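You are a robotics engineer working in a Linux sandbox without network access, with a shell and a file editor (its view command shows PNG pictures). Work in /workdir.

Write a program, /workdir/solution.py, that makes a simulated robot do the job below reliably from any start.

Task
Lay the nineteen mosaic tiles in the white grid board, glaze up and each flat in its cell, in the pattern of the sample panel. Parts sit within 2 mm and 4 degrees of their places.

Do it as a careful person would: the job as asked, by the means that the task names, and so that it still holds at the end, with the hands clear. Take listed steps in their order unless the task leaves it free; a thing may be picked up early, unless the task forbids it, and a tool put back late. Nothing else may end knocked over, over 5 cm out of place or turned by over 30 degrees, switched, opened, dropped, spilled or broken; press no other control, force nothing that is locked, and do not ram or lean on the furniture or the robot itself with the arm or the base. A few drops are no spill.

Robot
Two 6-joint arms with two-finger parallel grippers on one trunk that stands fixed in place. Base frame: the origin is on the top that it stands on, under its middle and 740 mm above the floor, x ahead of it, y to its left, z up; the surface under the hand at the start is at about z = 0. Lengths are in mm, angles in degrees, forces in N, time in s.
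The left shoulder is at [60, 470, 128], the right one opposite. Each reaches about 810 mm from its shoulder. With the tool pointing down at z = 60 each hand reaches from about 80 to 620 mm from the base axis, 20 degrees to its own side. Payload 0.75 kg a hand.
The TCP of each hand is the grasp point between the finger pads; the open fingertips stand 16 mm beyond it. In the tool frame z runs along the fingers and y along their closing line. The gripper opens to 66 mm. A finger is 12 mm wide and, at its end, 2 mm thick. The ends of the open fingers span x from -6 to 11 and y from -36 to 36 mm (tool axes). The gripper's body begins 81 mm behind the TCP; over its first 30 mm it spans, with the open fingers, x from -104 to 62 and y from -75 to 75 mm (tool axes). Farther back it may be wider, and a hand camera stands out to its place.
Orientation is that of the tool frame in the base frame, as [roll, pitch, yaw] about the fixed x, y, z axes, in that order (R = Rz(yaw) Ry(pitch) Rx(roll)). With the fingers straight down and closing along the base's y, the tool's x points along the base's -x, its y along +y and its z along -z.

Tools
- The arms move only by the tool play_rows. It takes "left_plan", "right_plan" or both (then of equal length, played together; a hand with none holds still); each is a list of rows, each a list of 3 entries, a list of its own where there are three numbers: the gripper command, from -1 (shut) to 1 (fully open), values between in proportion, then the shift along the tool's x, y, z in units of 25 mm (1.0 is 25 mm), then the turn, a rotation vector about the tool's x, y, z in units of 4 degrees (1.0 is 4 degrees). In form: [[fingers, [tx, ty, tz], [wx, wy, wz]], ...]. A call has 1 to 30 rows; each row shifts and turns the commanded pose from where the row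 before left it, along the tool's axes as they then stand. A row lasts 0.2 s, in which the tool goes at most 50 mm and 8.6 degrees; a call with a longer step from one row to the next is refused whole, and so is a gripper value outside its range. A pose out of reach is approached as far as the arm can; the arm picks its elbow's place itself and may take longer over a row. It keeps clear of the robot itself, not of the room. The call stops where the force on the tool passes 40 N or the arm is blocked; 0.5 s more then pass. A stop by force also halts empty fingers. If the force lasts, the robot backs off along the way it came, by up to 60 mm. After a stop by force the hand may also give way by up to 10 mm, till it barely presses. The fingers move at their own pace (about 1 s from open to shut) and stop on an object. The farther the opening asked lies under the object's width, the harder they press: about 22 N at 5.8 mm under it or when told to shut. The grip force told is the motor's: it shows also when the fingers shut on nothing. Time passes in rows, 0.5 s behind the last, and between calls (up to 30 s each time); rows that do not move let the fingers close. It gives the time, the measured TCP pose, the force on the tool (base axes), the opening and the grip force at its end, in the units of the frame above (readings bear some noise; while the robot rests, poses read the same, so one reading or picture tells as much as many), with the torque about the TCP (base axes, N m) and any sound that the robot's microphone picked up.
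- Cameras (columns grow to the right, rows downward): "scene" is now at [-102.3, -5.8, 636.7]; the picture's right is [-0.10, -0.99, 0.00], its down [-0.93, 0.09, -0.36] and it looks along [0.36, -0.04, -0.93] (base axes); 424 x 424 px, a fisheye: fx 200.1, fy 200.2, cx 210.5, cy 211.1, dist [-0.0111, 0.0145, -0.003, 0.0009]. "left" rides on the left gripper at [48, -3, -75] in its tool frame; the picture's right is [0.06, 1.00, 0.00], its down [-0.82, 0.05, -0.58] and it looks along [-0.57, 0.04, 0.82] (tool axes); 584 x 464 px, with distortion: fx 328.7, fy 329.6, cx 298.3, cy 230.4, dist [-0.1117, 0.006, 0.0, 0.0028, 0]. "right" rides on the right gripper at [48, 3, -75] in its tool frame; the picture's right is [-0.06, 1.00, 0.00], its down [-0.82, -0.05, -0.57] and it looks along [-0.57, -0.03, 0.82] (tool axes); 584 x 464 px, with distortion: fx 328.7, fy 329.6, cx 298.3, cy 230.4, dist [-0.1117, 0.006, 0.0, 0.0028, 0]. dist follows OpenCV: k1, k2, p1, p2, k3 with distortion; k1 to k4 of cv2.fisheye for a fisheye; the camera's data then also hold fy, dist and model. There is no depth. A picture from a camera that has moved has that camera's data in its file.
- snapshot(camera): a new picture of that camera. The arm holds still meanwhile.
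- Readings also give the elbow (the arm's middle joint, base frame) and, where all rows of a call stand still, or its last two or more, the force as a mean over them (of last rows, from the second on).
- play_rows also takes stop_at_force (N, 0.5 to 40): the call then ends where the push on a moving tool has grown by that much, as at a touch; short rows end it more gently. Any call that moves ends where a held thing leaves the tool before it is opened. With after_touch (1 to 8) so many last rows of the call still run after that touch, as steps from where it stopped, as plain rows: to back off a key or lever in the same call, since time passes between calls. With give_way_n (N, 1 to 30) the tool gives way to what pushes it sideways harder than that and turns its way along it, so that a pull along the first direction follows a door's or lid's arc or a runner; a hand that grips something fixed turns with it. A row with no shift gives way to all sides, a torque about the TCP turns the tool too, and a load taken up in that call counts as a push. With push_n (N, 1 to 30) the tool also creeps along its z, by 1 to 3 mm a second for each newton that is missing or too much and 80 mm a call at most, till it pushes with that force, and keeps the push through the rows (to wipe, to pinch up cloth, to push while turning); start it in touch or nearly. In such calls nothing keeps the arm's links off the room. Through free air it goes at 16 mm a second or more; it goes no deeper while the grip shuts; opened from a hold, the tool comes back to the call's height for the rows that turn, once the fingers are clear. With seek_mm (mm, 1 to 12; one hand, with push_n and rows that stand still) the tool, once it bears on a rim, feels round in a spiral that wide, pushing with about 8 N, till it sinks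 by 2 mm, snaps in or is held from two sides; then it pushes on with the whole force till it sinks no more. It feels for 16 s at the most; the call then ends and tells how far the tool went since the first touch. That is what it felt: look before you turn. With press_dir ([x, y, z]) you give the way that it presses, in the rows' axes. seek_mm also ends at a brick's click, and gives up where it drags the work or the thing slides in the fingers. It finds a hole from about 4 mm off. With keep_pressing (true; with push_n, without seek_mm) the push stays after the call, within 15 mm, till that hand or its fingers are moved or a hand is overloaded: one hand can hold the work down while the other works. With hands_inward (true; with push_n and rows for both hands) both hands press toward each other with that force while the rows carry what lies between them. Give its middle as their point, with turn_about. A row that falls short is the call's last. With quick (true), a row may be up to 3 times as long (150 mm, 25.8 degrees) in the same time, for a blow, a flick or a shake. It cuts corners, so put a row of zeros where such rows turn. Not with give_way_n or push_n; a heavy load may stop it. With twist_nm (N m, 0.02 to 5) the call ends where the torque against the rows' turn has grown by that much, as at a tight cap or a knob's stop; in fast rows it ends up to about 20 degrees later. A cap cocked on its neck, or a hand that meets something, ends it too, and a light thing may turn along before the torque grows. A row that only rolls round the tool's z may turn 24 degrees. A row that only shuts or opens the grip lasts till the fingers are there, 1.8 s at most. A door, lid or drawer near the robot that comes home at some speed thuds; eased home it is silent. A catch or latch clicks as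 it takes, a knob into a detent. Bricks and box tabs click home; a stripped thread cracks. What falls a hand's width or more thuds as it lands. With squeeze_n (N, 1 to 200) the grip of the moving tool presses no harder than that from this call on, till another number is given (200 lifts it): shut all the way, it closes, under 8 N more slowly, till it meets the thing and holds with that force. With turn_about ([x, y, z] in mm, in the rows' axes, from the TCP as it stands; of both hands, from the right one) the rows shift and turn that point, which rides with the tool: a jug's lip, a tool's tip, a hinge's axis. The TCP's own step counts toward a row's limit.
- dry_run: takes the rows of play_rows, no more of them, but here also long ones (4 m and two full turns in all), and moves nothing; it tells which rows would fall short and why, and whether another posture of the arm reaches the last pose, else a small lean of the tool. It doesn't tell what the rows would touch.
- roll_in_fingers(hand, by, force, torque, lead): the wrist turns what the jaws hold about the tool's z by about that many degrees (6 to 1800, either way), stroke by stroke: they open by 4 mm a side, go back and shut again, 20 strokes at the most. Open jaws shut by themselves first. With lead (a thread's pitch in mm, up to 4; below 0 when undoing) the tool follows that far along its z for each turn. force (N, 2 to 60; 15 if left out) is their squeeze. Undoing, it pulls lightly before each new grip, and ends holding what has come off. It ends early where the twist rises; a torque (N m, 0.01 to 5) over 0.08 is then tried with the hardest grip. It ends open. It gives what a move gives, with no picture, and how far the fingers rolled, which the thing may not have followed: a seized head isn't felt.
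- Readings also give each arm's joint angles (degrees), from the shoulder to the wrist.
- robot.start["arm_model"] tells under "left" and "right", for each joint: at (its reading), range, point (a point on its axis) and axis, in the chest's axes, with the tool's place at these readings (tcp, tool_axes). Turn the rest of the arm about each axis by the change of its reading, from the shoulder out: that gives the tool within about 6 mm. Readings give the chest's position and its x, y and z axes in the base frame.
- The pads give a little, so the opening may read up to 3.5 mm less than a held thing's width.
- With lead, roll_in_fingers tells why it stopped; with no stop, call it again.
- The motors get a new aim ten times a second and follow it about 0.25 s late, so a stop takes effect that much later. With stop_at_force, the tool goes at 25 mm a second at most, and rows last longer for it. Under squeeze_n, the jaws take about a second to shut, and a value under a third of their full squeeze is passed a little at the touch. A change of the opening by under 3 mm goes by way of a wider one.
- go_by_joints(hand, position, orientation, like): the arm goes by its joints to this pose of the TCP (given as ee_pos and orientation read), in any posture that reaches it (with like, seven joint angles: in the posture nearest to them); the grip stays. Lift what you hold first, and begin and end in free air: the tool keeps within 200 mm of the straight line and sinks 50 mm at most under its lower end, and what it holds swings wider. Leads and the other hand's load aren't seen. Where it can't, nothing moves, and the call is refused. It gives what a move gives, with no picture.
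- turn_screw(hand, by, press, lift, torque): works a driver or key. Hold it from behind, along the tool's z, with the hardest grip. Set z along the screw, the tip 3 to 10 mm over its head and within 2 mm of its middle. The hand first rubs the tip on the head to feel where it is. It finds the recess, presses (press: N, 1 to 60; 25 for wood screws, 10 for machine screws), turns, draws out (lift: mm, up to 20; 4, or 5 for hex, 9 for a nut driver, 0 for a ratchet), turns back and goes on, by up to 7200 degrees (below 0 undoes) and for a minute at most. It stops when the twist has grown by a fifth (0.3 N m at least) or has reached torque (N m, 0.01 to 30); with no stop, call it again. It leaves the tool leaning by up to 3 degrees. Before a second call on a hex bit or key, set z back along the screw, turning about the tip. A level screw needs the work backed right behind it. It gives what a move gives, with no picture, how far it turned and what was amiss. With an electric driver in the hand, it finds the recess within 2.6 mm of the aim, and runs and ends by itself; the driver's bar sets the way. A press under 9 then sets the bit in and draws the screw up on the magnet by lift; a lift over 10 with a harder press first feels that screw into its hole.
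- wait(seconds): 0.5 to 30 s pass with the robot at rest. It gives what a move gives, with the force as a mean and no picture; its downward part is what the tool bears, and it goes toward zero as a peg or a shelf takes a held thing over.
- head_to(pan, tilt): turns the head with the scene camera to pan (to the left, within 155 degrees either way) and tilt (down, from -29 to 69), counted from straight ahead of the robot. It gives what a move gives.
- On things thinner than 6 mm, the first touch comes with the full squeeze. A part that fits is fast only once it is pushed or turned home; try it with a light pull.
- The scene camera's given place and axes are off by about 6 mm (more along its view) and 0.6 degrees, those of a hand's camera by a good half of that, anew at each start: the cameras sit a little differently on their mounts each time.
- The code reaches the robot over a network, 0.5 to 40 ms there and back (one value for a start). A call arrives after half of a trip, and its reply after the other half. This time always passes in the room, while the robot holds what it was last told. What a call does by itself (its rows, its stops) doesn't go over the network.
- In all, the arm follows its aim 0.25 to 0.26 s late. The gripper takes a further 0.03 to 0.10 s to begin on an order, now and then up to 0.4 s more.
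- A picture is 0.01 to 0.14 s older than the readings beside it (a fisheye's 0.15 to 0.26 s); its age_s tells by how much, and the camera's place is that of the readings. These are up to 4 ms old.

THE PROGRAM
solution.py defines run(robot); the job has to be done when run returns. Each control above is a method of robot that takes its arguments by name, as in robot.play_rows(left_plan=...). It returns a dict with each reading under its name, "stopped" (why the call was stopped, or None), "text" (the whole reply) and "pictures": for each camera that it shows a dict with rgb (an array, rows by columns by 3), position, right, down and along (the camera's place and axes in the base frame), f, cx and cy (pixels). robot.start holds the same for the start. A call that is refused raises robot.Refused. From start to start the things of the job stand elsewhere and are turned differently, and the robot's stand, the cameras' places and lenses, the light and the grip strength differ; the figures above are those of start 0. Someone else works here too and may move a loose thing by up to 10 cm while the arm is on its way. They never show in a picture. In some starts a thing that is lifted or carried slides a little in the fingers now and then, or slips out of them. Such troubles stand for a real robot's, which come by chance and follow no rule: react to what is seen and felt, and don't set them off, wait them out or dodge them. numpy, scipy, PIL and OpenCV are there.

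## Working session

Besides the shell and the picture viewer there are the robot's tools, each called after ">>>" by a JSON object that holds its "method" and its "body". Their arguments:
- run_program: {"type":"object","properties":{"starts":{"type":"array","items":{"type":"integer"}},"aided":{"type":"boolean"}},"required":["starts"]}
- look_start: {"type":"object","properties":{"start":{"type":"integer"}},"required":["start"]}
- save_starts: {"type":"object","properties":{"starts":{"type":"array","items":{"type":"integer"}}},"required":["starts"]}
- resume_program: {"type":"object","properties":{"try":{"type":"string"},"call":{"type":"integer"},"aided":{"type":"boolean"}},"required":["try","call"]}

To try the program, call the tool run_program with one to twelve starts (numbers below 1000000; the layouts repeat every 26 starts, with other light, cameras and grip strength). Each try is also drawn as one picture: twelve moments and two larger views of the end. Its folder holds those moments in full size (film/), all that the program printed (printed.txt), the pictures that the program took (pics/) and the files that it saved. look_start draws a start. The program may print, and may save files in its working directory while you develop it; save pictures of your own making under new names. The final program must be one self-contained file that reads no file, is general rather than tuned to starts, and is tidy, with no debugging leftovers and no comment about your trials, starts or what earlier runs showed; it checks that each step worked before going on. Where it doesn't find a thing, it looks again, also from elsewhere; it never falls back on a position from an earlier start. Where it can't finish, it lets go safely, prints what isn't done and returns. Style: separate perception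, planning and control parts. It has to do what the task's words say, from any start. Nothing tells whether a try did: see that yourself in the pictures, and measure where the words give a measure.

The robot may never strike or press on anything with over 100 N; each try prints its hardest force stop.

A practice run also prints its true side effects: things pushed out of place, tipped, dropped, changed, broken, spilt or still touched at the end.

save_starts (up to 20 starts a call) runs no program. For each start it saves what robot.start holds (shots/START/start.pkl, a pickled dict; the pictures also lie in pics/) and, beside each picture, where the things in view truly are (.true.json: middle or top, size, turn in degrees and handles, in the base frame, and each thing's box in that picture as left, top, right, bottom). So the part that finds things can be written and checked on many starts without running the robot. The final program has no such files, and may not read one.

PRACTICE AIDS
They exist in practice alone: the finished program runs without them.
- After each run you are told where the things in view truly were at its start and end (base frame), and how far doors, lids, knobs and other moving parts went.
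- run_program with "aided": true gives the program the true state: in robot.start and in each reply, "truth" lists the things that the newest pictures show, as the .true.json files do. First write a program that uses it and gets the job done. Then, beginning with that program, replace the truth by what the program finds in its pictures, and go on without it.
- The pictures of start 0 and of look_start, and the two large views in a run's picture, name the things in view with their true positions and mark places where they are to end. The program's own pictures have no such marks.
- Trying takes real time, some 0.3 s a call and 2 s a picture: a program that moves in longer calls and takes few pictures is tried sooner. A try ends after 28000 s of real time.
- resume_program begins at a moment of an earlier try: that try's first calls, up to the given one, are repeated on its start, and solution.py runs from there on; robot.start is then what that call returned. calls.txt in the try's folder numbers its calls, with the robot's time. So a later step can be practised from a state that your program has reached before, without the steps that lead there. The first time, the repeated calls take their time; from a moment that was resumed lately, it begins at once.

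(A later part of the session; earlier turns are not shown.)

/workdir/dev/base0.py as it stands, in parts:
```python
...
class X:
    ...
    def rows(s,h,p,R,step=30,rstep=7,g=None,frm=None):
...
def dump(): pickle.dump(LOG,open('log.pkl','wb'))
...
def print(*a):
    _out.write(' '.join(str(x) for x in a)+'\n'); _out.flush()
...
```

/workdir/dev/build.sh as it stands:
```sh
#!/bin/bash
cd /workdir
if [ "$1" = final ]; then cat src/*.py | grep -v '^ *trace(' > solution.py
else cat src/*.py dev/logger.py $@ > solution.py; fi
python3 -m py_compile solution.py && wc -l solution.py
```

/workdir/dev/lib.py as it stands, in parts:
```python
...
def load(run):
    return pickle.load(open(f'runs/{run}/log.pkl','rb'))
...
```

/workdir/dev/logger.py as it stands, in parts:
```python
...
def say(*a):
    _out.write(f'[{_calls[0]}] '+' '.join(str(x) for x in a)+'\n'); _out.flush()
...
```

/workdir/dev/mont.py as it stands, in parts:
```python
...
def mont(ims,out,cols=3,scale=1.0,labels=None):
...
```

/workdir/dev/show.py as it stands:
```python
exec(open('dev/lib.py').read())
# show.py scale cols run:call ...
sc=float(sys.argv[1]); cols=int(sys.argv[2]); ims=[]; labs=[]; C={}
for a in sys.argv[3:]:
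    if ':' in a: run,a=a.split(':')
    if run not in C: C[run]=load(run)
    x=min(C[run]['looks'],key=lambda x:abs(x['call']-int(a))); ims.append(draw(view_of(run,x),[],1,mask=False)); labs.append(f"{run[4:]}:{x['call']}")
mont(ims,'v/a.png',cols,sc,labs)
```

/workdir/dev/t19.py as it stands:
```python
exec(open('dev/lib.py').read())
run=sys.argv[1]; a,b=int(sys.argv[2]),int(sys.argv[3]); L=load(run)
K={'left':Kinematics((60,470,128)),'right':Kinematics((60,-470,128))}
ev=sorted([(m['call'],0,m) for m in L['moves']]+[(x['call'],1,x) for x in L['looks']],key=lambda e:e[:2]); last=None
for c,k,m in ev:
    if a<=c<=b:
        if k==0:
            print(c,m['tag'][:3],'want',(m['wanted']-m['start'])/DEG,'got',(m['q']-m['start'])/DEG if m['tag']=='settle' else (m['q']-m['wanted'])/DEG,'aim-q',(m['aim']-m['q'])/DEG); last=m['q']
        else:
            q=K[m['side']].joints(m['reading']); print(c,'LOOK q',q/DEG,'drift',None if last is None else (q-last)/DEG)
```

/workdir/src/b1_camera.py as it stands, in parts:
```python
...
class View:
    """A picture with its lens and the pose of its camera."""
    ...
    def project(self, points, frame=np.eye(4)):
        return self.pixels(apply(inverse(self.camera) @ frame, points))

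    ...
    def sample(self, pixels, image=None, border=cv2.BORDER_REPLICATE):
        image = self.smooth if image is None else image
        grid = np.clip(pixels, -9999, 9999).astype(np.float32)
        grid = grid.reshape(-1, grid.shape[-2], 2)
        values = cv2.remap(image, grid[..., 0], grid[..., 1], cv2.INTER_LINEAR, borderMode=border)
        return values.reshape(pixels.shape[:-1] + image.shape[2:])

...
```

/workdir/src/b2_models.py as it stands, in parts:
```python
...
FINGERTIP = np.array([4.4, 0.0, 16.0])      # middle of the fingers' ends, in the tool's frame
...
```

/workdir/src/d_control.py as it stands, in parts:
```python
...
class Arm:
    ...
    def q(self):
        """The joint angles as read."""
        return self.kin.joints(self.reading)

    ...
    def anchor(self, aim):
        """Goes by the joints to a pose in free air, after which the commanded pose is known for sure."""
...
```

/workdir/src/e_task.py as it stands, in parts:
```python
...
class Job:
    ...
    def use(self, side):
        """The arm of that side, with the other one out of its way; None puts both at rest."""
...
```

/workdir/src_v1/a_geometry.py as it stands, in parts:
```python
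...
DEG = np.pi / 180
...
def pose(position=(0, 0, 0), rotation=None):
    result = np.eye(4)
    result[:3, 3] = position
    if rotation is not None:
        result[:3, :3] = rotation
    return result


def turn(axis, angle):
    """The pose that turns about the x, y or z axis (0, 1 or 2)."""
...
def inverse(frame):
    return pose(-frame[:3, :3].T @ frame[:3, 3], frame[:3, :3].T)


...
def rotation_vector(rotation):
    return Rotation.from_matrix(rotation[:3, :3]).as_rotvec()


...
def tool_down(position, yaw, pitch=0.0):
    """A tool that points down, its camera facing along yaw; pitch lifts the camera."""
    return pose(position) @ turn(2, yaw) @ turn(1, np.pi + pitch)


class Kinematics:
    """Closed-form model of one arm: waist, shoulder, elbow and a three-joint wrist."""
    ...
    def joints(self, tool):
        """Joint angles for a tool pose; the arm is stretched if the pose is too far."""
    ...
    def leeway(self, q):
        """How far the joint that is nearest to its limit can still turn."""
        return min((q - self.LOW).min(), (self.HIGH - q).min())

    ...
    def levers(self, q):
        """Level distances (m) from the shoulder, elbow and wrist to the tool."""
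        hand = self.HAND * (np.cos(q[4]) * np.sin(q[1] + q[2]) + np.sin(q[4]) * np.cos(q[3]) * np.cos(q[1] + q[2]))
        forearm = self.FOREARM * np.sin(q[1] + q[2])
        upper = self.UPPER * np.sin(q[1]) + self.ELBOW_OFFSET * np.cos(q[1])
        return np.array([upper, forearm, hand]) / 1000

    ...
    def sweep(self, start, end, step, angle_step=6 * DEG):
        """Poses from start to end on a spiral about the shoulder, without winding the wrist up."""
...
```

View /workdir/v/a.png

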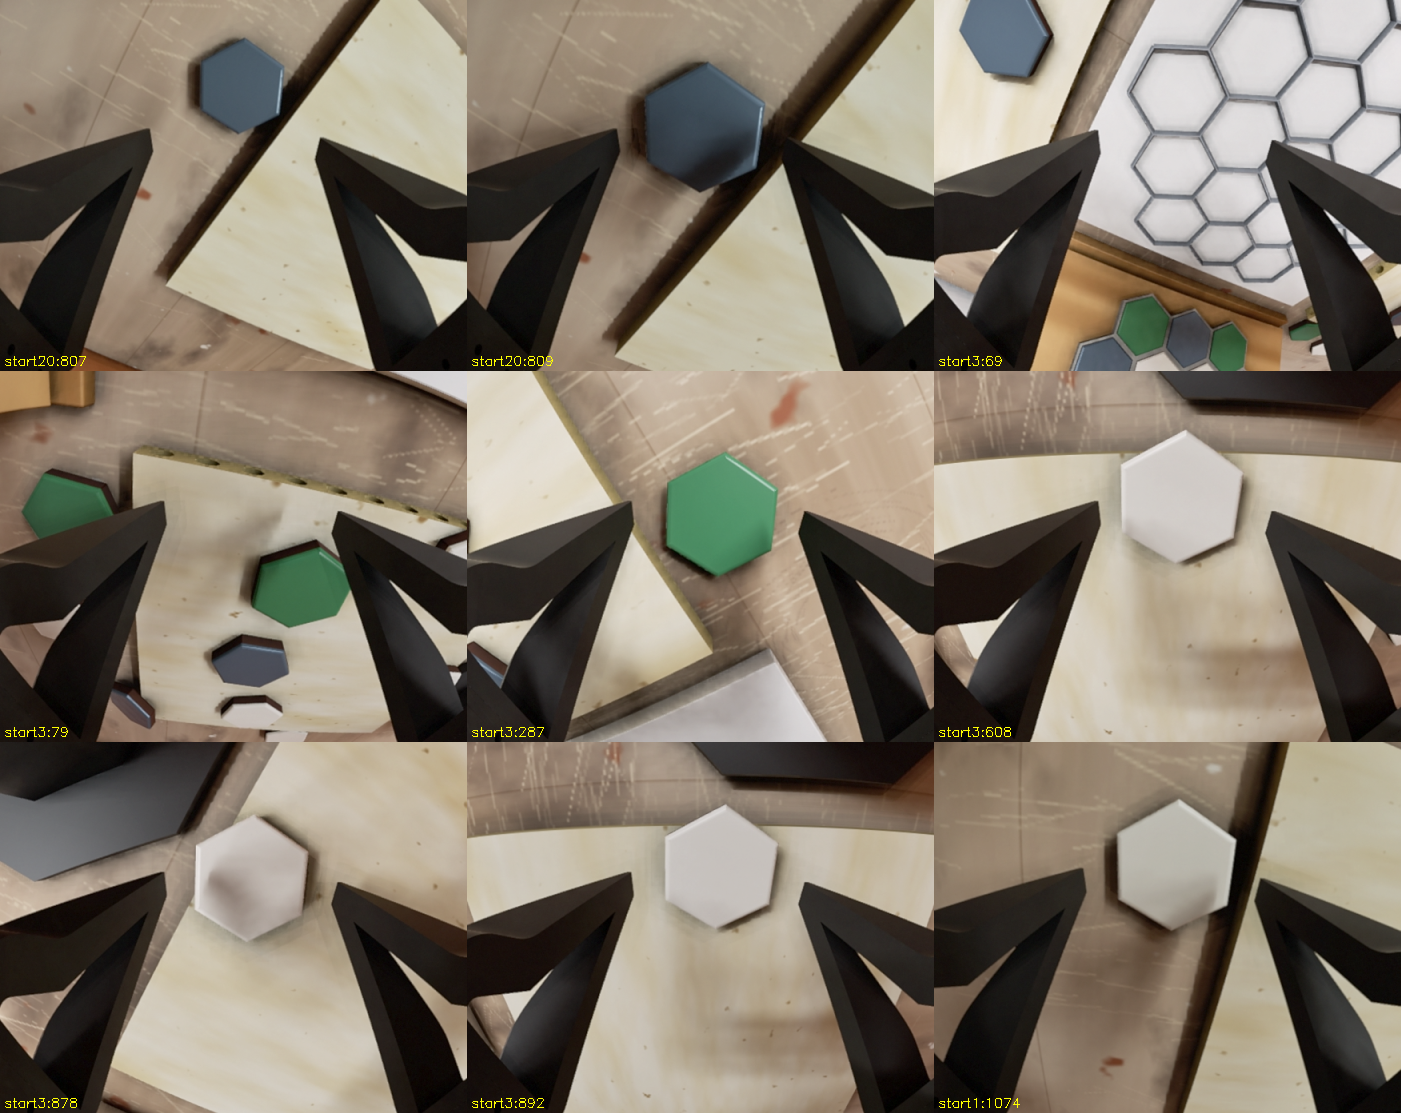

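```bash
cd /workdir && rm -f v/a.png && awk -F'[][]' '($2>=78 && $2<=100) || ($2>=152 && $2<=166) || ($2>=482 && $2<=492)|| ($2>=745 && $2<=769)' runs/011_start7/out.txt | grep -v "board fit\|  tile \|held fit" | cut -c1-170; python3 dev/show.py 0.6 4 011_start7:82 86 157 162 483 487 755 761
```

```text
[78]   near [-1.4  2.5 11.2] 24.2 [509.5 321.   21.7]
[81]   settled 2 0.86 [-0.5 -0.3 -0.6 -0.4  0.6 -0.2]
[82]   opening 0 50.7
[83] TEXT left joints allow a turn about the tool's z of: [290.0, -50.0] | stopped in row 7 (left hand): the held thing left the tool; the commanded pose is now the measu
[85] SETBACK the left arm was stopped: stopped in row 7 (left hand): the held thing left the tool; the commanded pose is now the measured one
[86]   opening 66.0 65.4
[88] MOVE 0 left green [515.  320.9  18.9] tilt 24 pitch 20 cell 18 cost 2.6
[90]   aim 1.4 1.4 [0.8 0.8 0.4 0.5 0.2 0.1] 3
[92]   near [-2.7  4.  11.9] 21.8 [514.  322.   19.6]
[98]   settled 5 0.62 [-0.1  0.7 -0.2 -0.7  0.6 -0. ]
[99]   opening 0 50.3
[100] OFFSET 0 [ 0. -0.]
[152]   near [-1.2  0.2 11.8] 0.0 [405.5 415.1  24.3]
[154]   settled 1 0.6 [ 0.1 -0.9  0.3  0.4  0.3 -0.2]
[155]   opening 0 50.0
[156] OFFSET 1.2 [ 0.4 -1.1]
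[157]   held tips [-1.6  0.7 -6.5] pitch -0.8 roll -0.4 yaw -0.1 w 50.0
[158] TEXT left joints allow a turn about the tool's z of: [190.0, -150.0] | stopped in row 12 (left hand): the held thing left the tool; the commanded pose is now the me
[160] SETBACK the left arm was stopped: stopped in row 12 (left hand): the held thing left the tool; the commanded pose is now the measured one
[160] SETBACK a tile slipped out of the fingers
[161]   opening 66.0 66.0
[165]   searched 18 {}
[165] MOVE 1 left blue [387.  347.8  22.9] tilt 0 pitch 0 cell 15 cost -0.8
[482]   settled 1 0.49 [-0.4 -0.5  0.3 -0.3 -0.2 -0.1]
[483]   opening 0 50.0
[484] TEXT left joints allow a turn about the tool's z of: [160.0, -180.0] | stopped in row 7 (left hand): the held thing left the tool; the commanded pose is now the mea
[486] SETBACK the left arm was stopped: stopped in row 7 (left hand): the held thing left the tool; the commanded pose is now the measured one
[487]   opening 66.0 66.1
[489] MOVE 6 left white [319.6 375.7  23.5] tilt 0 pitch 0 cell 10 cost -0.3
[491]   aim 0.0 0.0 [0.1 0.2 0.  0.  0.  0.1] 5
[751]   board [332.   98.   15.6] 88.31 0.34
[751]   seat fit 9 orange 0.99 [0.4 0.3 0. ]
[751] SEATING 9 orange [0.4 0.3 0. ] [-0.   0.   0.1] true [337.0, 97.0, 21.0] tilt 0
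[751] MOVE 10 left blue [187.9 508.2   5.5] tilt 0 pitch 20 cell 12 cost 4.6
[753]   aim 4.3 4.3 [0.1 0.2 0.3 0.8 0.8 0.5] 2
[755]   near [-1.4 -1.5 10. ] 0.2 [189.3 508.1   9.4]
[758]   settled 2 0.87 [-0.7 -0.1  0.6 -0.2 -0.  -0.2]
[759]   opening 0 50.1
[760] OFFSET 2.2 [ 1.2 -1.8]
[761]   held tips [ 0.7  0.2 -2.5] pitch 48.6 roll -1.0 yaw -0.7 w 50.1
[761] SETBACK the place for a tile is out of reach
[761] OFFSET 2.8 [-2.2  1.8]
[762]   held tips [ 0.8  0.2 -3.1] pitch 50.6 roll -1.0 yaw -0.6 w 50.1
[762] SETBACK the place for a tile is out of reach
[762] OFFSET 3.6 [-3.6  0.2]
[763]   held tips [ 0.8  0.2 -3.2] pitch 50.9 roll -1.0 yaw -0.6 w 50.1
[763] SETBACK the place for a tile is out of reach
[765] TEXT left joints allow a turn about the tool's z of: [170.0, -170.0] | stops so far: 1, the hardest at 54 N | stopped in row 6 (left hand): the force on the tool pa
[767] SETBACK the left arm was stopped: stopped in row 6 (left hand): the force on the tool passed its limit at 54 N (the readings are from after the stop); the commanded
[769] TEXT left joints allow a turn about the tool's z of: [170.0, -170.0] | stops so far: 2, the hardest at 54 N | stopped in row 7 (left hand): the force on the tool pa
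```

View /workdir/v/a.png

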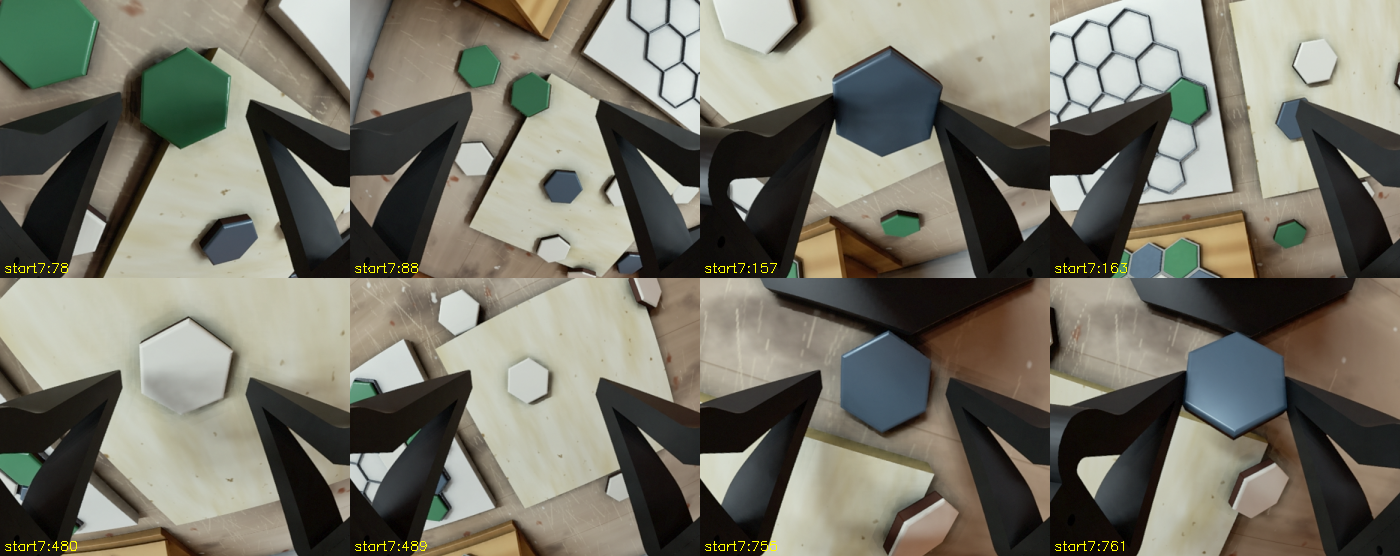

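```bash
cd /workdir && python3 dev/t19.py 011_start3 604 615 | cut -c1-190; python3 dev/t19.py 011_start3 876 885 | cut -c1-190; python3 dev/t19.py 011_start3 890 896 | cut -c1-190; python3 dev/t19.py 011_start7 753 761 | cut -c1-190; grep sample runs/011_start*/out.txt
```

```text
604 LOOK q [-12.51 -24.93 138.43  -1.73  77.6   -4.79] drift None
605 fol want [ -2.13   4.21   9.31   0.36 -15.19  -1.81] got [ 0.29  1.54  0.57 -0.07 -0.    0.06] aim-q [-0.37 -0.3   0.03  0.28  0.03 -0.38]
606 LOOK q [-14.24 -19.26 148.3   -1.36  62.5   -6.54] drift [ 0.11 -0.09 -0.01  0.08  0.1  -0.01]
607 fol want [ 0.23 -1.85 -0.36 -0.27 -0.18  0.6 ] got [ 0.54  0.63 -0.41 -0.09  0.03  0.55] aim-q [-0.09 -1.2  -0.71 -0.1   0.   -0.41]
608 LOOK q [-13.39 -20.47 147.47  -1.71  62.48  -5.33] drift [ 0.08  0.01 -0.06  0.02  0.13  0.05]
609 fol want [-1.22  2.15  1.87  0.34 -4.16 -1.19] got [0.17 1.26 0.59 0.04 0.15 0.11] aim-q [-0.26  0.01  0.01  0.17 -0.13 -0.43]
610 set want [-0.26 -1.03  0.    0.   -1.38 -0.19] got [-0.43 -0.35 -0.04  0.01 -1.33 -0.54] aim-q [ 0.09 -1.27 -0.22  0.   -0.03  0.03]
611 set want [ 0.19 -0.58  0.    0.    0.    0.35] got [ 0.57 -0.37  0.05  0.05 -0.08  0.53] aim-q [ 0.1  -1.06 -0.3  -0.04  0.41  0.04]
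612 set want [-0.45 -0.28  0.    0.    0.   -0.26] got [-0.15 -0.02  0.02 -0.01  0.   -0.04] aim-q [-0.39 -1.2  -0.27  0.02  0.33 -0.43]
613 set want [-0.29 -0.29  0.    0.    0.   -0.21] got [-0.16 -0.01  0.01 -0.03 -0.   -0.14] aim-q [-0.34 -1.31 -0.27  0.04  0.33 -0.36]
614 set want [ 0.   -0.29  0.    0.    0.    0.  ] got [-0.02 -0.62 -0.   -0.03  0.01 -0.02] aim-q [ 0.02 -0.81 -0.26  0.04  0.32 -0.1 ]
615 set want [0.   0.33 0.   0.   0.   0.  ] got [-0.18  1.4   0.02 -0.02 -0.02 -0.14] aim-q [ 0.17 -0.01 -0.28  0.02  0.35  0.02]
876 LOOK q [-36.39 -16.41 135.57   9.97  79.83  27.46] drift None
877 fol want [  4.3    1.28   9.83   1.64 -12.97   1.57] got [-0.71  0.5  -1.51 -0.36  2.48 -0.11] aim-q [ 0.97  0.42  1.97  0.46 -2.85  0.29]
878 LOOK q [-32.6  -14.7  143.89  11.39  69.45  28.97] drift [ 0.19 -0.06  0.    0.14  0.12  0.05]
879 fol want [ 0.36  2.62  2.6   0.65 -6.16 -1.05] got [-0.64  0.22 -1.65 -0.55  2.86 -0.24] aim-q [ 0.9   0.72  2.12  0.64 -3.23  0.05]
880 set want [ 0.58  0.    2.19  0.66 -3.98  0.  ] got [-0.19  0.08  0.42  0.15 -0.88 -0.23] aim-q [ 1.03 -0.12  2.23  0.6  -3.47  0.23]
881 set want [ 0.83  0.    1.73  0.48 -3.09  0.33] got [ 0.02  0.01  0.02  0.01 -0.03  0.01] aim-q [ 1.37 -0.05  2.71  0.77 -4.04  0.5 ]
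882 set want [ 0.81  0.    1.71  0.47 -3.06  0.32] got [ 0.01 -0.02  0.13  0.01 -0.1  -0.02] aim-q [ 1.69 -0.02  2.58  0.94 -3.93  0.64]
883 set want [ 0.8   0.    1.59  0.46 -2.97  0.34] got [ 0.24 -0.02  0.18  0.16 -0.22  0.03] aim-q [ 1.57 -0.02  2.42  0.97 -3.74  0.75]
884 set want [ 0.96  0.    1.37  0.   -2.78  0.73] got [ 0.47 -0.03  0.03 -0.35 -0.04  0.78] aim-q [ 1.48 -0.02  2.35  0.79 -3.72  0.52]
885 set want [ 0.    0.    1.43  0.72 -2.77 -0.54] got [-0.1  -0.01  0.03  0.06 -0.06 -0.12] aim-q [ 0.83 -0.03  2.4   1.44 -3.69 -0.42]
890 LOOK q [-15.79 -20.82 146.13  -1.82  65.27  -8.23] drift None
891 fol want [ 1.44 -0.11  1.7   0.37 -2.88  1.88] got [-1.24 -0.61 -1.46  0.29  2.55 -1.53] aim-q [ 2.24 -0.3   2.43  0.69 -3.53  1.99]
892 LOOK q [-15.43 -21.54 146.25  -1.12  65.13  -7.81] drift [ 0.16  0.01 -0.12  0.03  0.19  0.07]
893 fol want [ 0.98  3.4   3.01 -0.28 -6.74  1.45] got [-1.14 -0.32 -1.43 -0.06  2.98 -1.77] aim-q [ 2.14  1.27  2.4   0.28 -3.96  2.24]
894 set want [ 1.2   0.87  1.8   0.   -3.9   1.88] got [ 0.19  0.48  0.37  0.03 -0.84  0.19] aim-q [ 2.01  1.34  2.41  0.57 -4.04  2.15]
895 set want [ 0.96  0.    1.69  0.   -3.37  1.62] got [-0.04  0.06  0.23  0.04 -0.39  0.63] aim-q [ 2.01  0.07  2.43  0.57 -3.96  1.96]
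896 set want [ 0.96  0.    1.42  0.   -2.96  0.93] got [ 0.02 -0.01  0.03  0.   -0.02  0.02] aim-q [ 1.94  0.15  2.36  0.6  -3.91  1.89]
753 LOOK q [ 17.08 -13.7  137.05  -1.73  75.41   1.24] drift None
754 fol want [ -0.68   1.93   9.39   0.39 -11.3    0.41] got [ 0.08  0.8   0.17 -0.07 -0.21  0.17] aim-q [-0.24  0.1   0.21  0.17 -0.23  0.11]
755 LOOK q [ 16.48 -10.88 146.57  -1.47  63.82   1.75] drift [ 0.01  0.1  -0.05 -0.05 -0.09 -0.08]
756 fol want [ 0.23  2.2   0.85  0.02 -3.59  0.27] got [-0.11  1.21  0.15  0.19 -0.48  0.03] aim-q [ 0.39 -0.28  0.23 -0.09  0.05  0.26]
757 set want [-0.13 -0.36  0.    0.   -0.37 -0.3 ] got [-0.    0.02 -0.01 -0.1  -0.5   0.16] aim-q [-0.29 -1.39 -0.12  0.06 -0.3  -0.53]
758 set want [ 0.   -0.35  0.    0.    0.14 -0.32] got [-0.01 -0.3   0.04 -0.01 -0.16 -0.56] aim-q [ 0.02 -1.22 -0.17 -0.03  0.37 -0.02]
760 fol want [-0.   -9.78 -5.08 -0.03 14.86  0.09] got [ 0.13 -0.06  0.1   0.07 -0.22 -0.37] aim-q [-0.11 -1.07 -0.74 -0.11  0.42  0.2 ]
761 LOOK q [ 16.57 -17.6  142.64  -1.23  73.69   1.12] drift [-0.09  0.12  0.02  0.01 -0.14 -0.14]
runs/011_start1/out.txt:[4]   sample gbgbwwbgwowgbwwbgbg [310.  85.  16.] 90.0 [554.  91. 146.]
runs/011_start20/out.txt:[4]   sample gbgbwwbgwowgbwwbgbg [241. 115.  16.] 176.0 [581. 151. 146.]
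runs/011_start3/out.txt:[4]   sample gbgbwwbgwowgbwwbgbg [298.  82.  16.] 90.0 [545. 118. 146.]
runs/011_start7/out.txt:[4]   sample gbgbwwbgwowgbwwbgbg [343. 109.  16.] 88.0 [605. 109. 146.]
```

View /workdir/runs/011_start20/film.png

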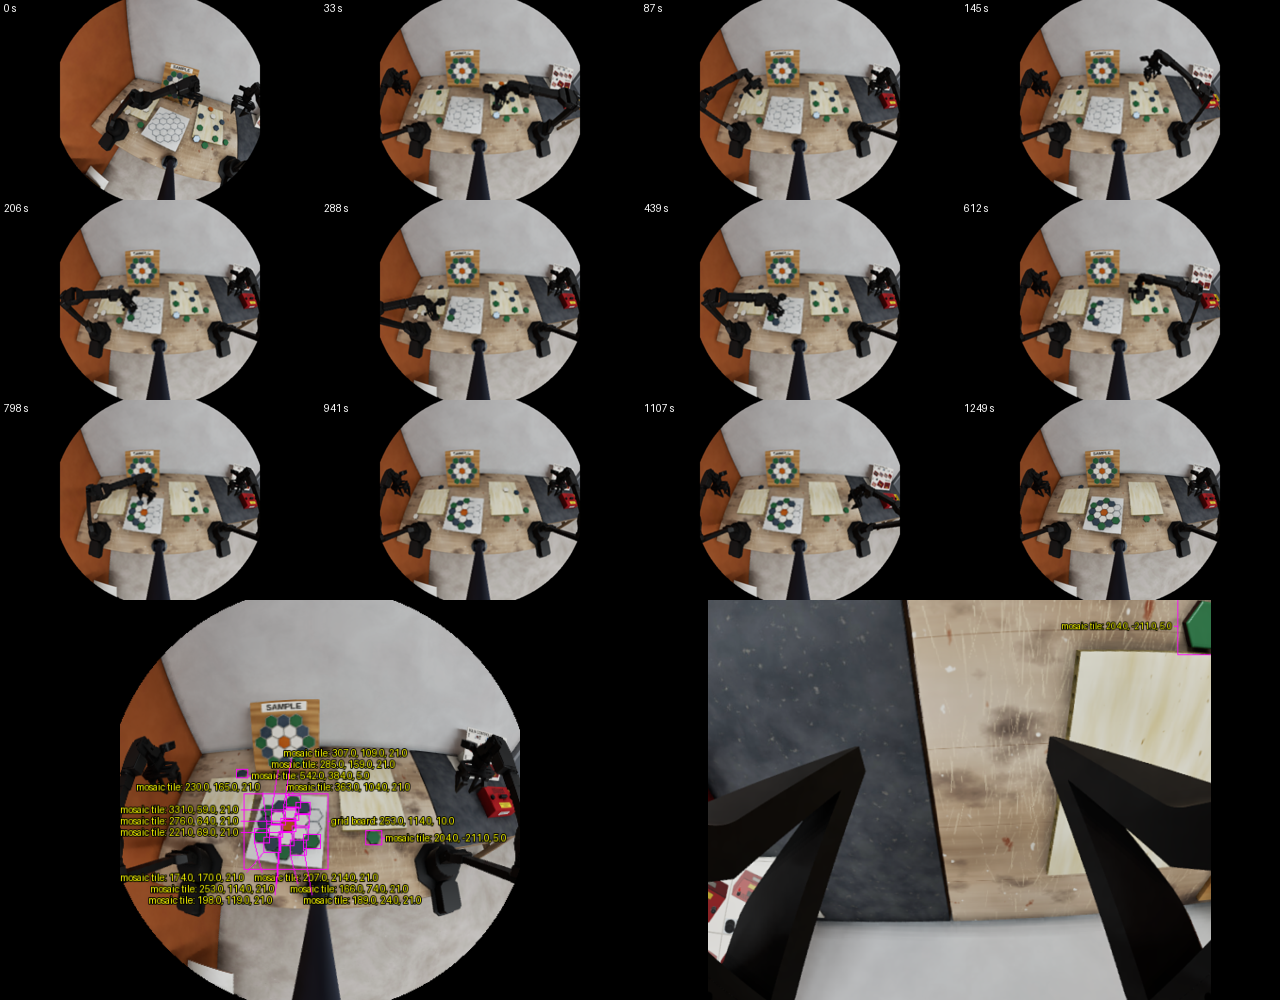

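```bash
cd /workdir && rm -f v/a.png && cat > dev/t21.py <<'E'
exec(open('dev/lib.py').read())
import matplotlib; matplotlib.use('Agg'); import matplotlib.pyplot as plt
K=Kinematics((60,470,128))
D=[]
for r,(run,lim) in enumerate((('011_start1',9999),('011_start20',9999),('011_start3',876),('011_start7',760))):
    for m in load(run)['moves']:
        if m['call']<lim: D.append((r*2+(m['side']=='right'),m['tag']=='settle',m['q'],(m['aim']-m['q'])/DEG,(m['q']-m['start'])/DEG,m['heading'],(m['wanted']-m['start'])/DEG))
pickle.dump(D,open('dev/fr.pkl','wb'))
g=np.array([d[0] for d in D]); S=np.array([d[1] for d in D]); q,e,mv,h,w=(np.array([d[k] for d in D]) for k in range(2,7))
lev=np.array([K.levers(x) for x in q])
fig,ax=plt.subplots(2,3,figsize=(16,10))
X=[q[:,1]/DEG,lev@[1,.6,.2],lev@[0,1,.5],q[:,3]/DEG,lev[:,2],q[:,5]/DEG]
for j,a in enumerate(ax.ravel()):
    ok=(mv[:,j]*h[:,j]>0.15)
    for s,mk in ((0,'.'),(1,'x')):
        for hh,c in ((1,'r'),(-1,'b')):
            k=ok&(S==s)&(h[:,j]==hh); a.plot(X[j][k],e[k,j],c+mk,ms=3,alpha=.5)
    a.set_title(f'joint {j}'); a.grid(); a.set_ylim(np.percentile(e[ok,j],.3)-.2,np.percentile(e[ok,j],99.7)+.2)
plt.tight_layout(); plt.savefig('v/a.png',dpi=80)
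E
python3 dev/t21.py 2>&1 | tail -3
```

```text
    import matplotlib; matplotlib.use('Agg'); import matplotlib.pyplot as plt
    ^^^^^^^^^^^^^^^^^
ModuleNotFoundError: No module named 'matplotlib'
```

View /workdir/v/a.png

```text
The path /workdir/v/a.png does not exist. Please provide a valid path.
```

```bash
cd /workdir && cat > dev/plot.py <<'E'
import cv2,numpy as np
def scatter(sets,title='',size=(460,380),ylim=None,xlim=None):
    W,H=size; im=np.full((H,W,3),255,np.uint8)
    xs=np.concatenate([s[0] for s in sets]); ys=np.concatenate([s[1] for s in sets])
    x0,x1=xlim or (xs.min(),xs.max()+1e-9); y0,y1=ylim or (np.percentile(ys,.3)-.1,np.percentile(ys,99.7)+.1)
    px=lambda x:int(40+(x-x0)/(x1-x0)*(W-50)); py=lambda y:int(H-20-(y-y0)/(y1-y0)*(H-40))
    def ticks(a,b):
        s=10**np.floor(np.log10((b-a)/4)); s*=[k for k in(1,2,5,10) if (b-a)/(s*k)<=9][0]; return np.arange(np.ceil(a/s),b/s)*s
    for t in ticks(x0,x1): cv2.line(im,(px(t),20),(px(t),H-20),(225,)*3); cv2.putText(im,f'{t:g}',(px(t)-10,H-5),0,.35,(0,0,0))
    for t in ticks(y0,y1): cv2.line(im,(40,py(t)),(W-10,py(t)),(225,)*3); cv2.putText(im,f'{t:.3g}',(2,py(t)+3),0,.35,(0,0,0))
    for x,y,c in sets:
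        for a,b in zip(x,y): cv2.circle(im,(px(a),py(b)),1,c,-1)
    cv2.putText(im,title,(50,14),0,.45,(0,0,0)); return im
E
python3 - <<'E'
s=open('/workdir/dev/t21.py').read()
s=s.replace("import matplotlib; matplotlib.use('Agg'); import matplotlib.pyplot as plt","from plot import scatter")
s=s[:s.index('fig,ax')]+'''X=[q[:,1]/DEG,lev@[1,.6,.2],lev@[0,1,.5],q[:,3]/DEG,lev[:,2],q[:,5]/DEG]; ims=[]
for j in range(6):
    ok=(mv[:,j]*h[:,j]>0.15); sets=[]
    for s,hh,c in ((0,1,(0,0,255)),(0,-1,(255,0,0)),(1,1,(0,170,255)),(1,-1,(0,160,0))):
        k=ok&(S==s)&(h[:,j]==hh); sets.append((X[j][k],e[k,j],c))
    ims.append(scatter(sets,f'joint {j}'))
mont(ims,'v/a.png',3)
'''
open('/workdir/dev/t21.py','w').write(s)
E
python3 dev/t21.py 2>&1 | tail -3
```

```text
(no output)
```

View /workdir/v/a.png

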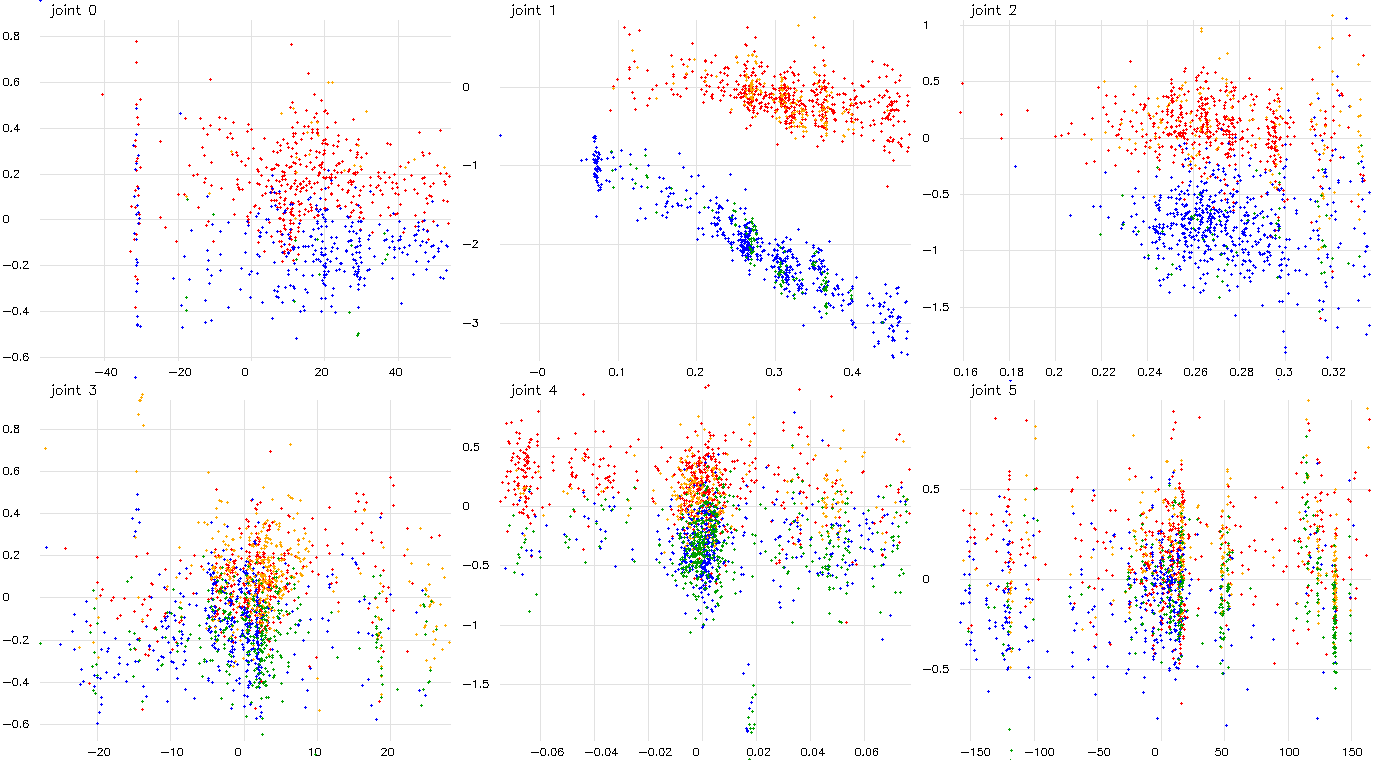

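```bash
cd /workdir && cat > dev/t22.py <<'E'
exec(open('dev/lib.py').read())
K=Kinematics((60,470,128)); D=pickle.load(open('dev/fr.pkl','rb'))
g=np.array([d[0] for d in D]); S=np.array([d[1] for d in D]); q,e,mv,h,w=(np.array([d[k] for d in D]) for k in range(2,7))
lev=np.array([K.levers(x) for x in q]); G=np.eye(8)[g]
side=np.sin(q[:,3])*np.sin(q[:,4])*np.cos(q[:,1]+q[:,2]-np.pi/2)
F={0:[],1:[lev[:,0],lev[:,1],lev[:,2]],2:[lev[:,1],lev[:,2]],3:[side],4:[lev[:,2]],5:[]}
for j in range(6):
    ok=(mv[:,j]*h[:,j]>0.12)&(abs(e[:,4])<1.2)
    f=np.array(F[j]).T.reshape(len(q),-1); fm=f-f[ok].mean(0)
    A=np.c_[G,G*h[:,j:j+1],fm,fm*h[:,j:j+1],h[:,j]*S,h[:,j]*np.tanh(abs(mv[:,j])/3)*(~S)]
    r=least_squares(lambda p:A[ok]@p-e[ok,j],np.zeros(A.shape[1]),loss='soft_l1',f_scale=.2); p=r.x; res=np.full(len(q),np.nan); res[ok]=-r.fun
    print('joint',j,'n',ok.sum(),'mean f',f[ok].mean(0),'\n  icpt',p[:8],'\n  fric',p[8:16],'\n  sag,fric slopes, settle, big',p[16:],'rms',np.nanstd(res).round(3),'settle',np.nanstd(res[S]).round(3))
    a,b=res[:-1],res[1:]; k=~np.isnan(a+b)&S[1:]
    same=h[:-1,j]==h[1:,j]
    print('  corr same',np.corrcoef(a[k&same],b[k&same])[0,1].round(2),(k&same).sum(),'opp',np.corrcoef(a[k&~same],b[k&~same])[0,1].round(2),(k&~same).sum())
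    k=S&(h[:,j]!=0); print('  step err rms',np.std((mv-w)[k,j]).round(3),'mean along',np.mean(((mv-w)*h)[k,j]).round(3),'undriven rms',np.std(mv[S&(h[:,j]==0),j]).round(3))
E
python3 dev/t22.py
```

```text
joint 0 n 831 mean f [] 
  icpt [-0.03 -0.02  0.04 -0.01  0.11 -0.01  0.04  0.1 ] 
  fric [0.13 0.09 0.11 0.13 0.15 0.07 0.15 0.06] 
  sag,fric slopes, settle, big [0.16 0.04] rms 0.158 settle 0.158
  corr same -0.07 3 opp -0.61 3
  step err rms 0.177 mean along -0.069 undriven rms 0.062
joint 1 n 1349 mean f [ 0.14  0.27 -0.  ] 
  icpt [-1.13 -1.15 -1.   -1.17 -1.18 -1.17 -1.19 -1.22] 
  fric [1.07 1.05 1.02 1.06 0.99 1.04 1.03 1.15] 
  sag,fric slopes, settle, big [-3.39 -2.44 -0.69  1.86  1.01  0.68 -0.02 -0.03] rms 0.209 settle 0.219
  corr same 0.47 78 opp 0.5 73
  step err rms 0.451 mean along -0.149 undriven rms 0.077
joint 2 n 1280 mean f [0.27 0.  ] 
  icpt [-0.33 -0.33 -0.4  -0.33 -0.38 -0.34 -0.3  -0.46] 
  fric [0.47 0.45 0.41 0.38 0.42 0.35 0.37 0.42] 
  sag,fric slopes, settle, big [-2.36 -0.22  0.33  0.1   0.05 -0.01] rms 0.314 settle 0.349
  corr same 0.43 86 opp 0.04 67
  step err rms 0.363 mean along -0.006 undriven rms 0.126
joint 3 n 1582 mean f [0.01] 
  icpt [-0.05  0.02  0.01  0.05 -0.11  0.05 -0.05  0.06] 
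  fric [0.07 0.1  0.02 0.04 0.   0.02 0.03 0.02] 
  sag,fric slopes, settle, big [ 0.26 -0.03  0.09  0.13] rms 0.167 settle 0.168
  corr same 0.2 146 opp 0.22 310
  step err rms 0.177 mean along -0.002 undriven rms 0.105
joint 4 n 1803 mean f [0.] 
  icpt [-0.15  0.03 -0.05 -0.08 -0.04 -0.01 -0.08  0.01] 
  fric [0.27 0.19 0.26 0.25 0.26 0.22 0.21 0.2 ] 
  sag,fric slopes, settle, big [-1.33 -0.36 -0.03 -0.01] rms 0.247 settle 0.235
  corr same 0.31 243 opp 0.21 253
  step err rms 0.287 mean along -0.04 undriven rms 0.141
joint 5 n 1560 mean f [] 
  icpt [-0.07  0.03  0.03 -0.02  0.2   0.01  0.08  0.04] 
  fric [ 0.07  0.12  0.08  0.05  0.07  0.02  0.04 -0.02] 
  sag,fric slopes, settle, big [0.05 0.1 ] rms 0.227 settle 0.218
  corr same 0.17 126 opp 0.37 234
  step err rms 0.222 mean along -0.006 undriven rms 0.145
```

```bash
cd /workdir && rm -f v/a.png && cat > dev/t23.py <<'E'
exec(open('dev/lib.py').read())
from plot import scatter
K=Kinematics((60,470,128)); D=pickle.load(open('dev/fr.pkl','rb'))
g=np.array([d[0] for d in D]); S=np.array([d[1] for d in D]); q,e,mv,h,w=(np.array([d[k] for d in D]) for k in range(2,7))
lev=np.array([K.levers(x) for x in q]); Ld=lev@[1,.65,.25]
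sag=np.c_[0*Ld,3.45*Ld+.06,2.3*lev[:,1]-.27,0*Ld,.05+1.3*lev[:,2],0*Ld]; fr=np.c_[0*Ld,1.82*Ld+.465,0*Ld+.43,0*Ld,0*Ld,0*Ld]
push=e+mv+sag   # aim - start + sag
ims=[]
for j in range(6):
    k=S&(h[:,j]!=0); x=push[:,j]*h[:,j]-fr[:,j]; y=mv[:,j]*h[:,j]
    prev=np.r_[0,mv[:-1,j]]*h[:,j]
    u=S&(h[:,j]==0)
    ims.append(scatter([(push[u,j],mv[u,j],(190,190,190)),(x[k&(prev>.12)],y[k&(prev>.12)],(0,0,255)),(x[k&(prev<-.12)],y[k&(prev<-.12)],(255,0,0)),(x[k&(abs(prev)<=.12)],y[k&(abs(prev)<=.12)],(0,160,0))],f'joint {j}',xlim=(-.5,1.5),ylim=(-.5,1.5)))
mont(ims,'v/a.png',3)
E
python3 dev/t23.py
```

```text
(no output)
```

View /workdir/v/a.png

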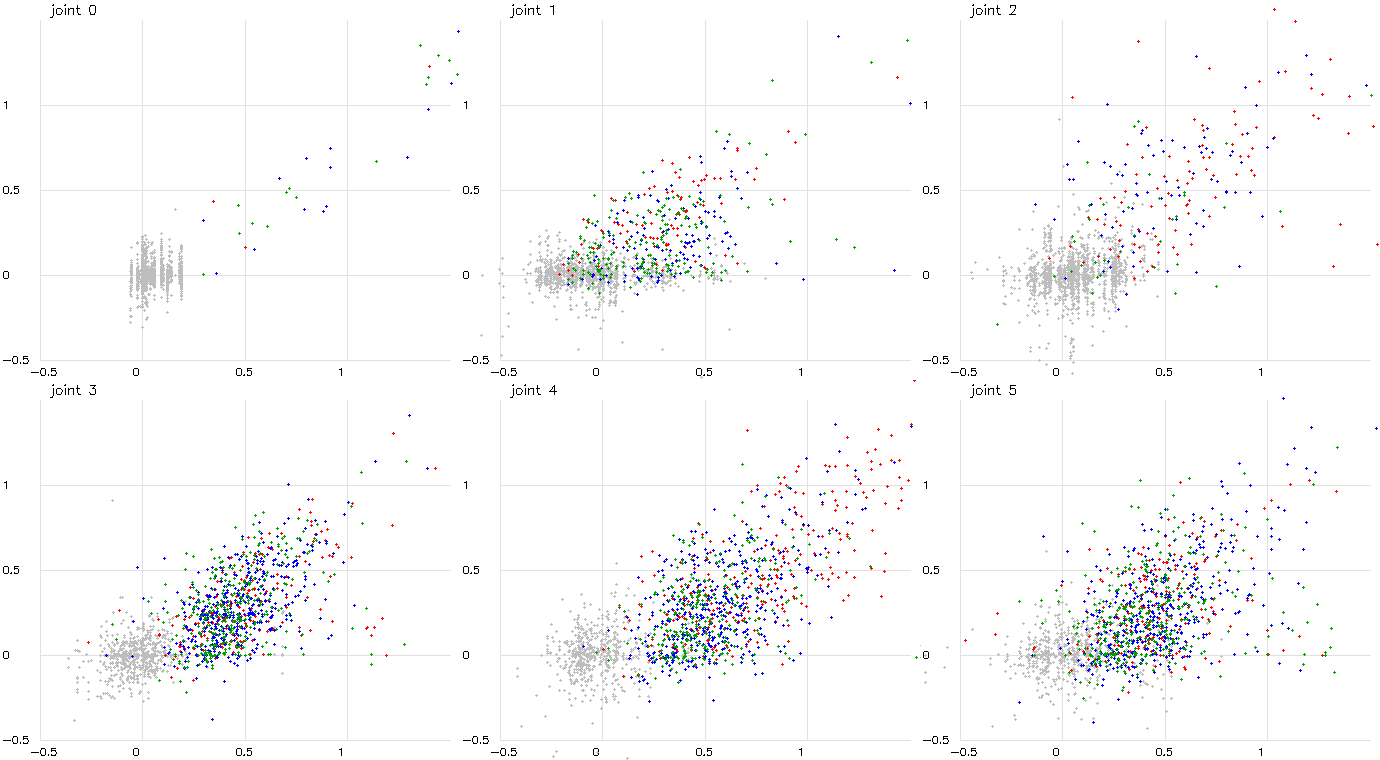

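```bash
cd /workdir && rm -f v/a.png && cat > dev/t24.py <<'E'
exec(open('dev/lib.py').read())
ims=[]
for n in (0,1,2,4,5,7,9,11,13,16,20,23):
    st=pickle.load(open(f'shots/{n}/start.pkl','rb')); v=View(st['pictures']['scene'])
    X,Y=np.meshgrid(np.arange(860,-100,-3.),np.arange(900,-700,-3.),indexing='ij')
    im=v.sample(v.project(np.dstack([X,Y,0*X])),v.rgb)[...,::-1].astype(np.uint8).copy()
    for x in (600,700,800): cv2.line(im,(0,int((860-x)/3)),(533,int((860-x)/3)),(0,255,255) if x==700 else (0,200,0))
    for y in (600,700,800): cv2.line(im,(int((900-y)/3),0),(int((900-y)/3),320),(0,255,255) if y==700 else (0,200,0))
    cv2.putText(im,str(n),(500,310),0,.6,(0,0,255),2); ims.append(im)
mont(ims,'v/a.png',3,0.9)
E
python3 dev/t24.py
```

```text
(no output)
```

View /workdir/v/a.png

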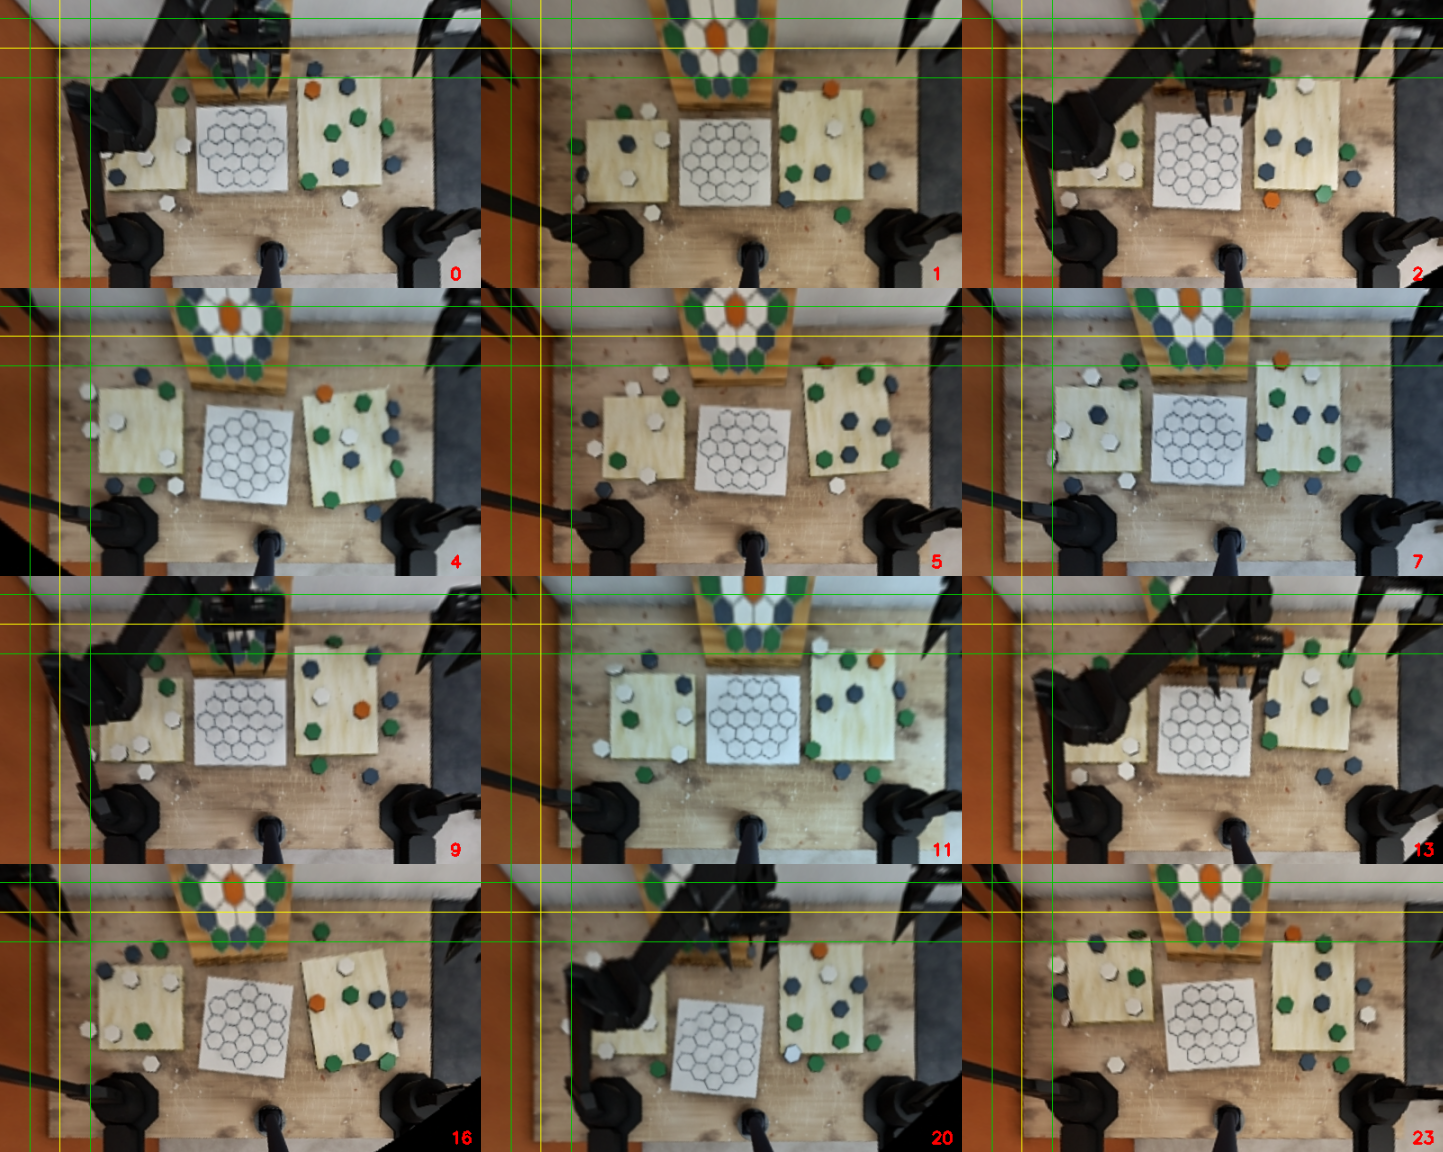

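```bash
cd /workdir && cat > dev/exp7.py <<'E'
def _run(robot):
    job=Job(robot); arm=job.arms['left']; arm.anchor(tool_down((300,470,150),0)); kin=arm.kin
    rng=np.random.default_rng(int(abs(robot.start['left_ee_pos'][0]*10+robot.start['left_ee_pos'][1]*1000))); out=[]; t0=time.time()
    while len(out)<900 and time.time()-t0<420:
        r=rng.uniform(110,270); az=rng.uniform(-100,70)*DEG; z=rng.choice([5,20,40,60,100,150]); yaw=rng.uniform(-165,165)*DEG; pitch=rng.uniform(-35,35)*DEG
        T=tool_down((60+r*np.cos(az),470+r*np.sin(az),z),az+yaw,pitch)@turn(0,rng.normal()*6*DEG)@pose(-FINGERTIP)
        if kin.leeway(kin.joints(T))<2*DEG: continue
        poses=kin.sweep(arm.aim,T,1000,60*DEG); rows=[]; a=arm.aim
        for p in poses:
            s=inverse(a)@p; rows.append([1,(s[:3,3]/25).tolist(),(rotation_vector(s)/(4*DEG)).tolist()]); a=p
        try: t=robot.dry_run(left_plan=rows)
        except robot.Refused as e: t={'text':'REFUSED '+str(e)}
        if not out: say(t)
        out.append((T,len(rows),t['text']))
    pickle.dump(out,open('dry.pkl','wb'))
E
dev/build.sh dev/exp7.py
```

```text
1717 solution.py
```

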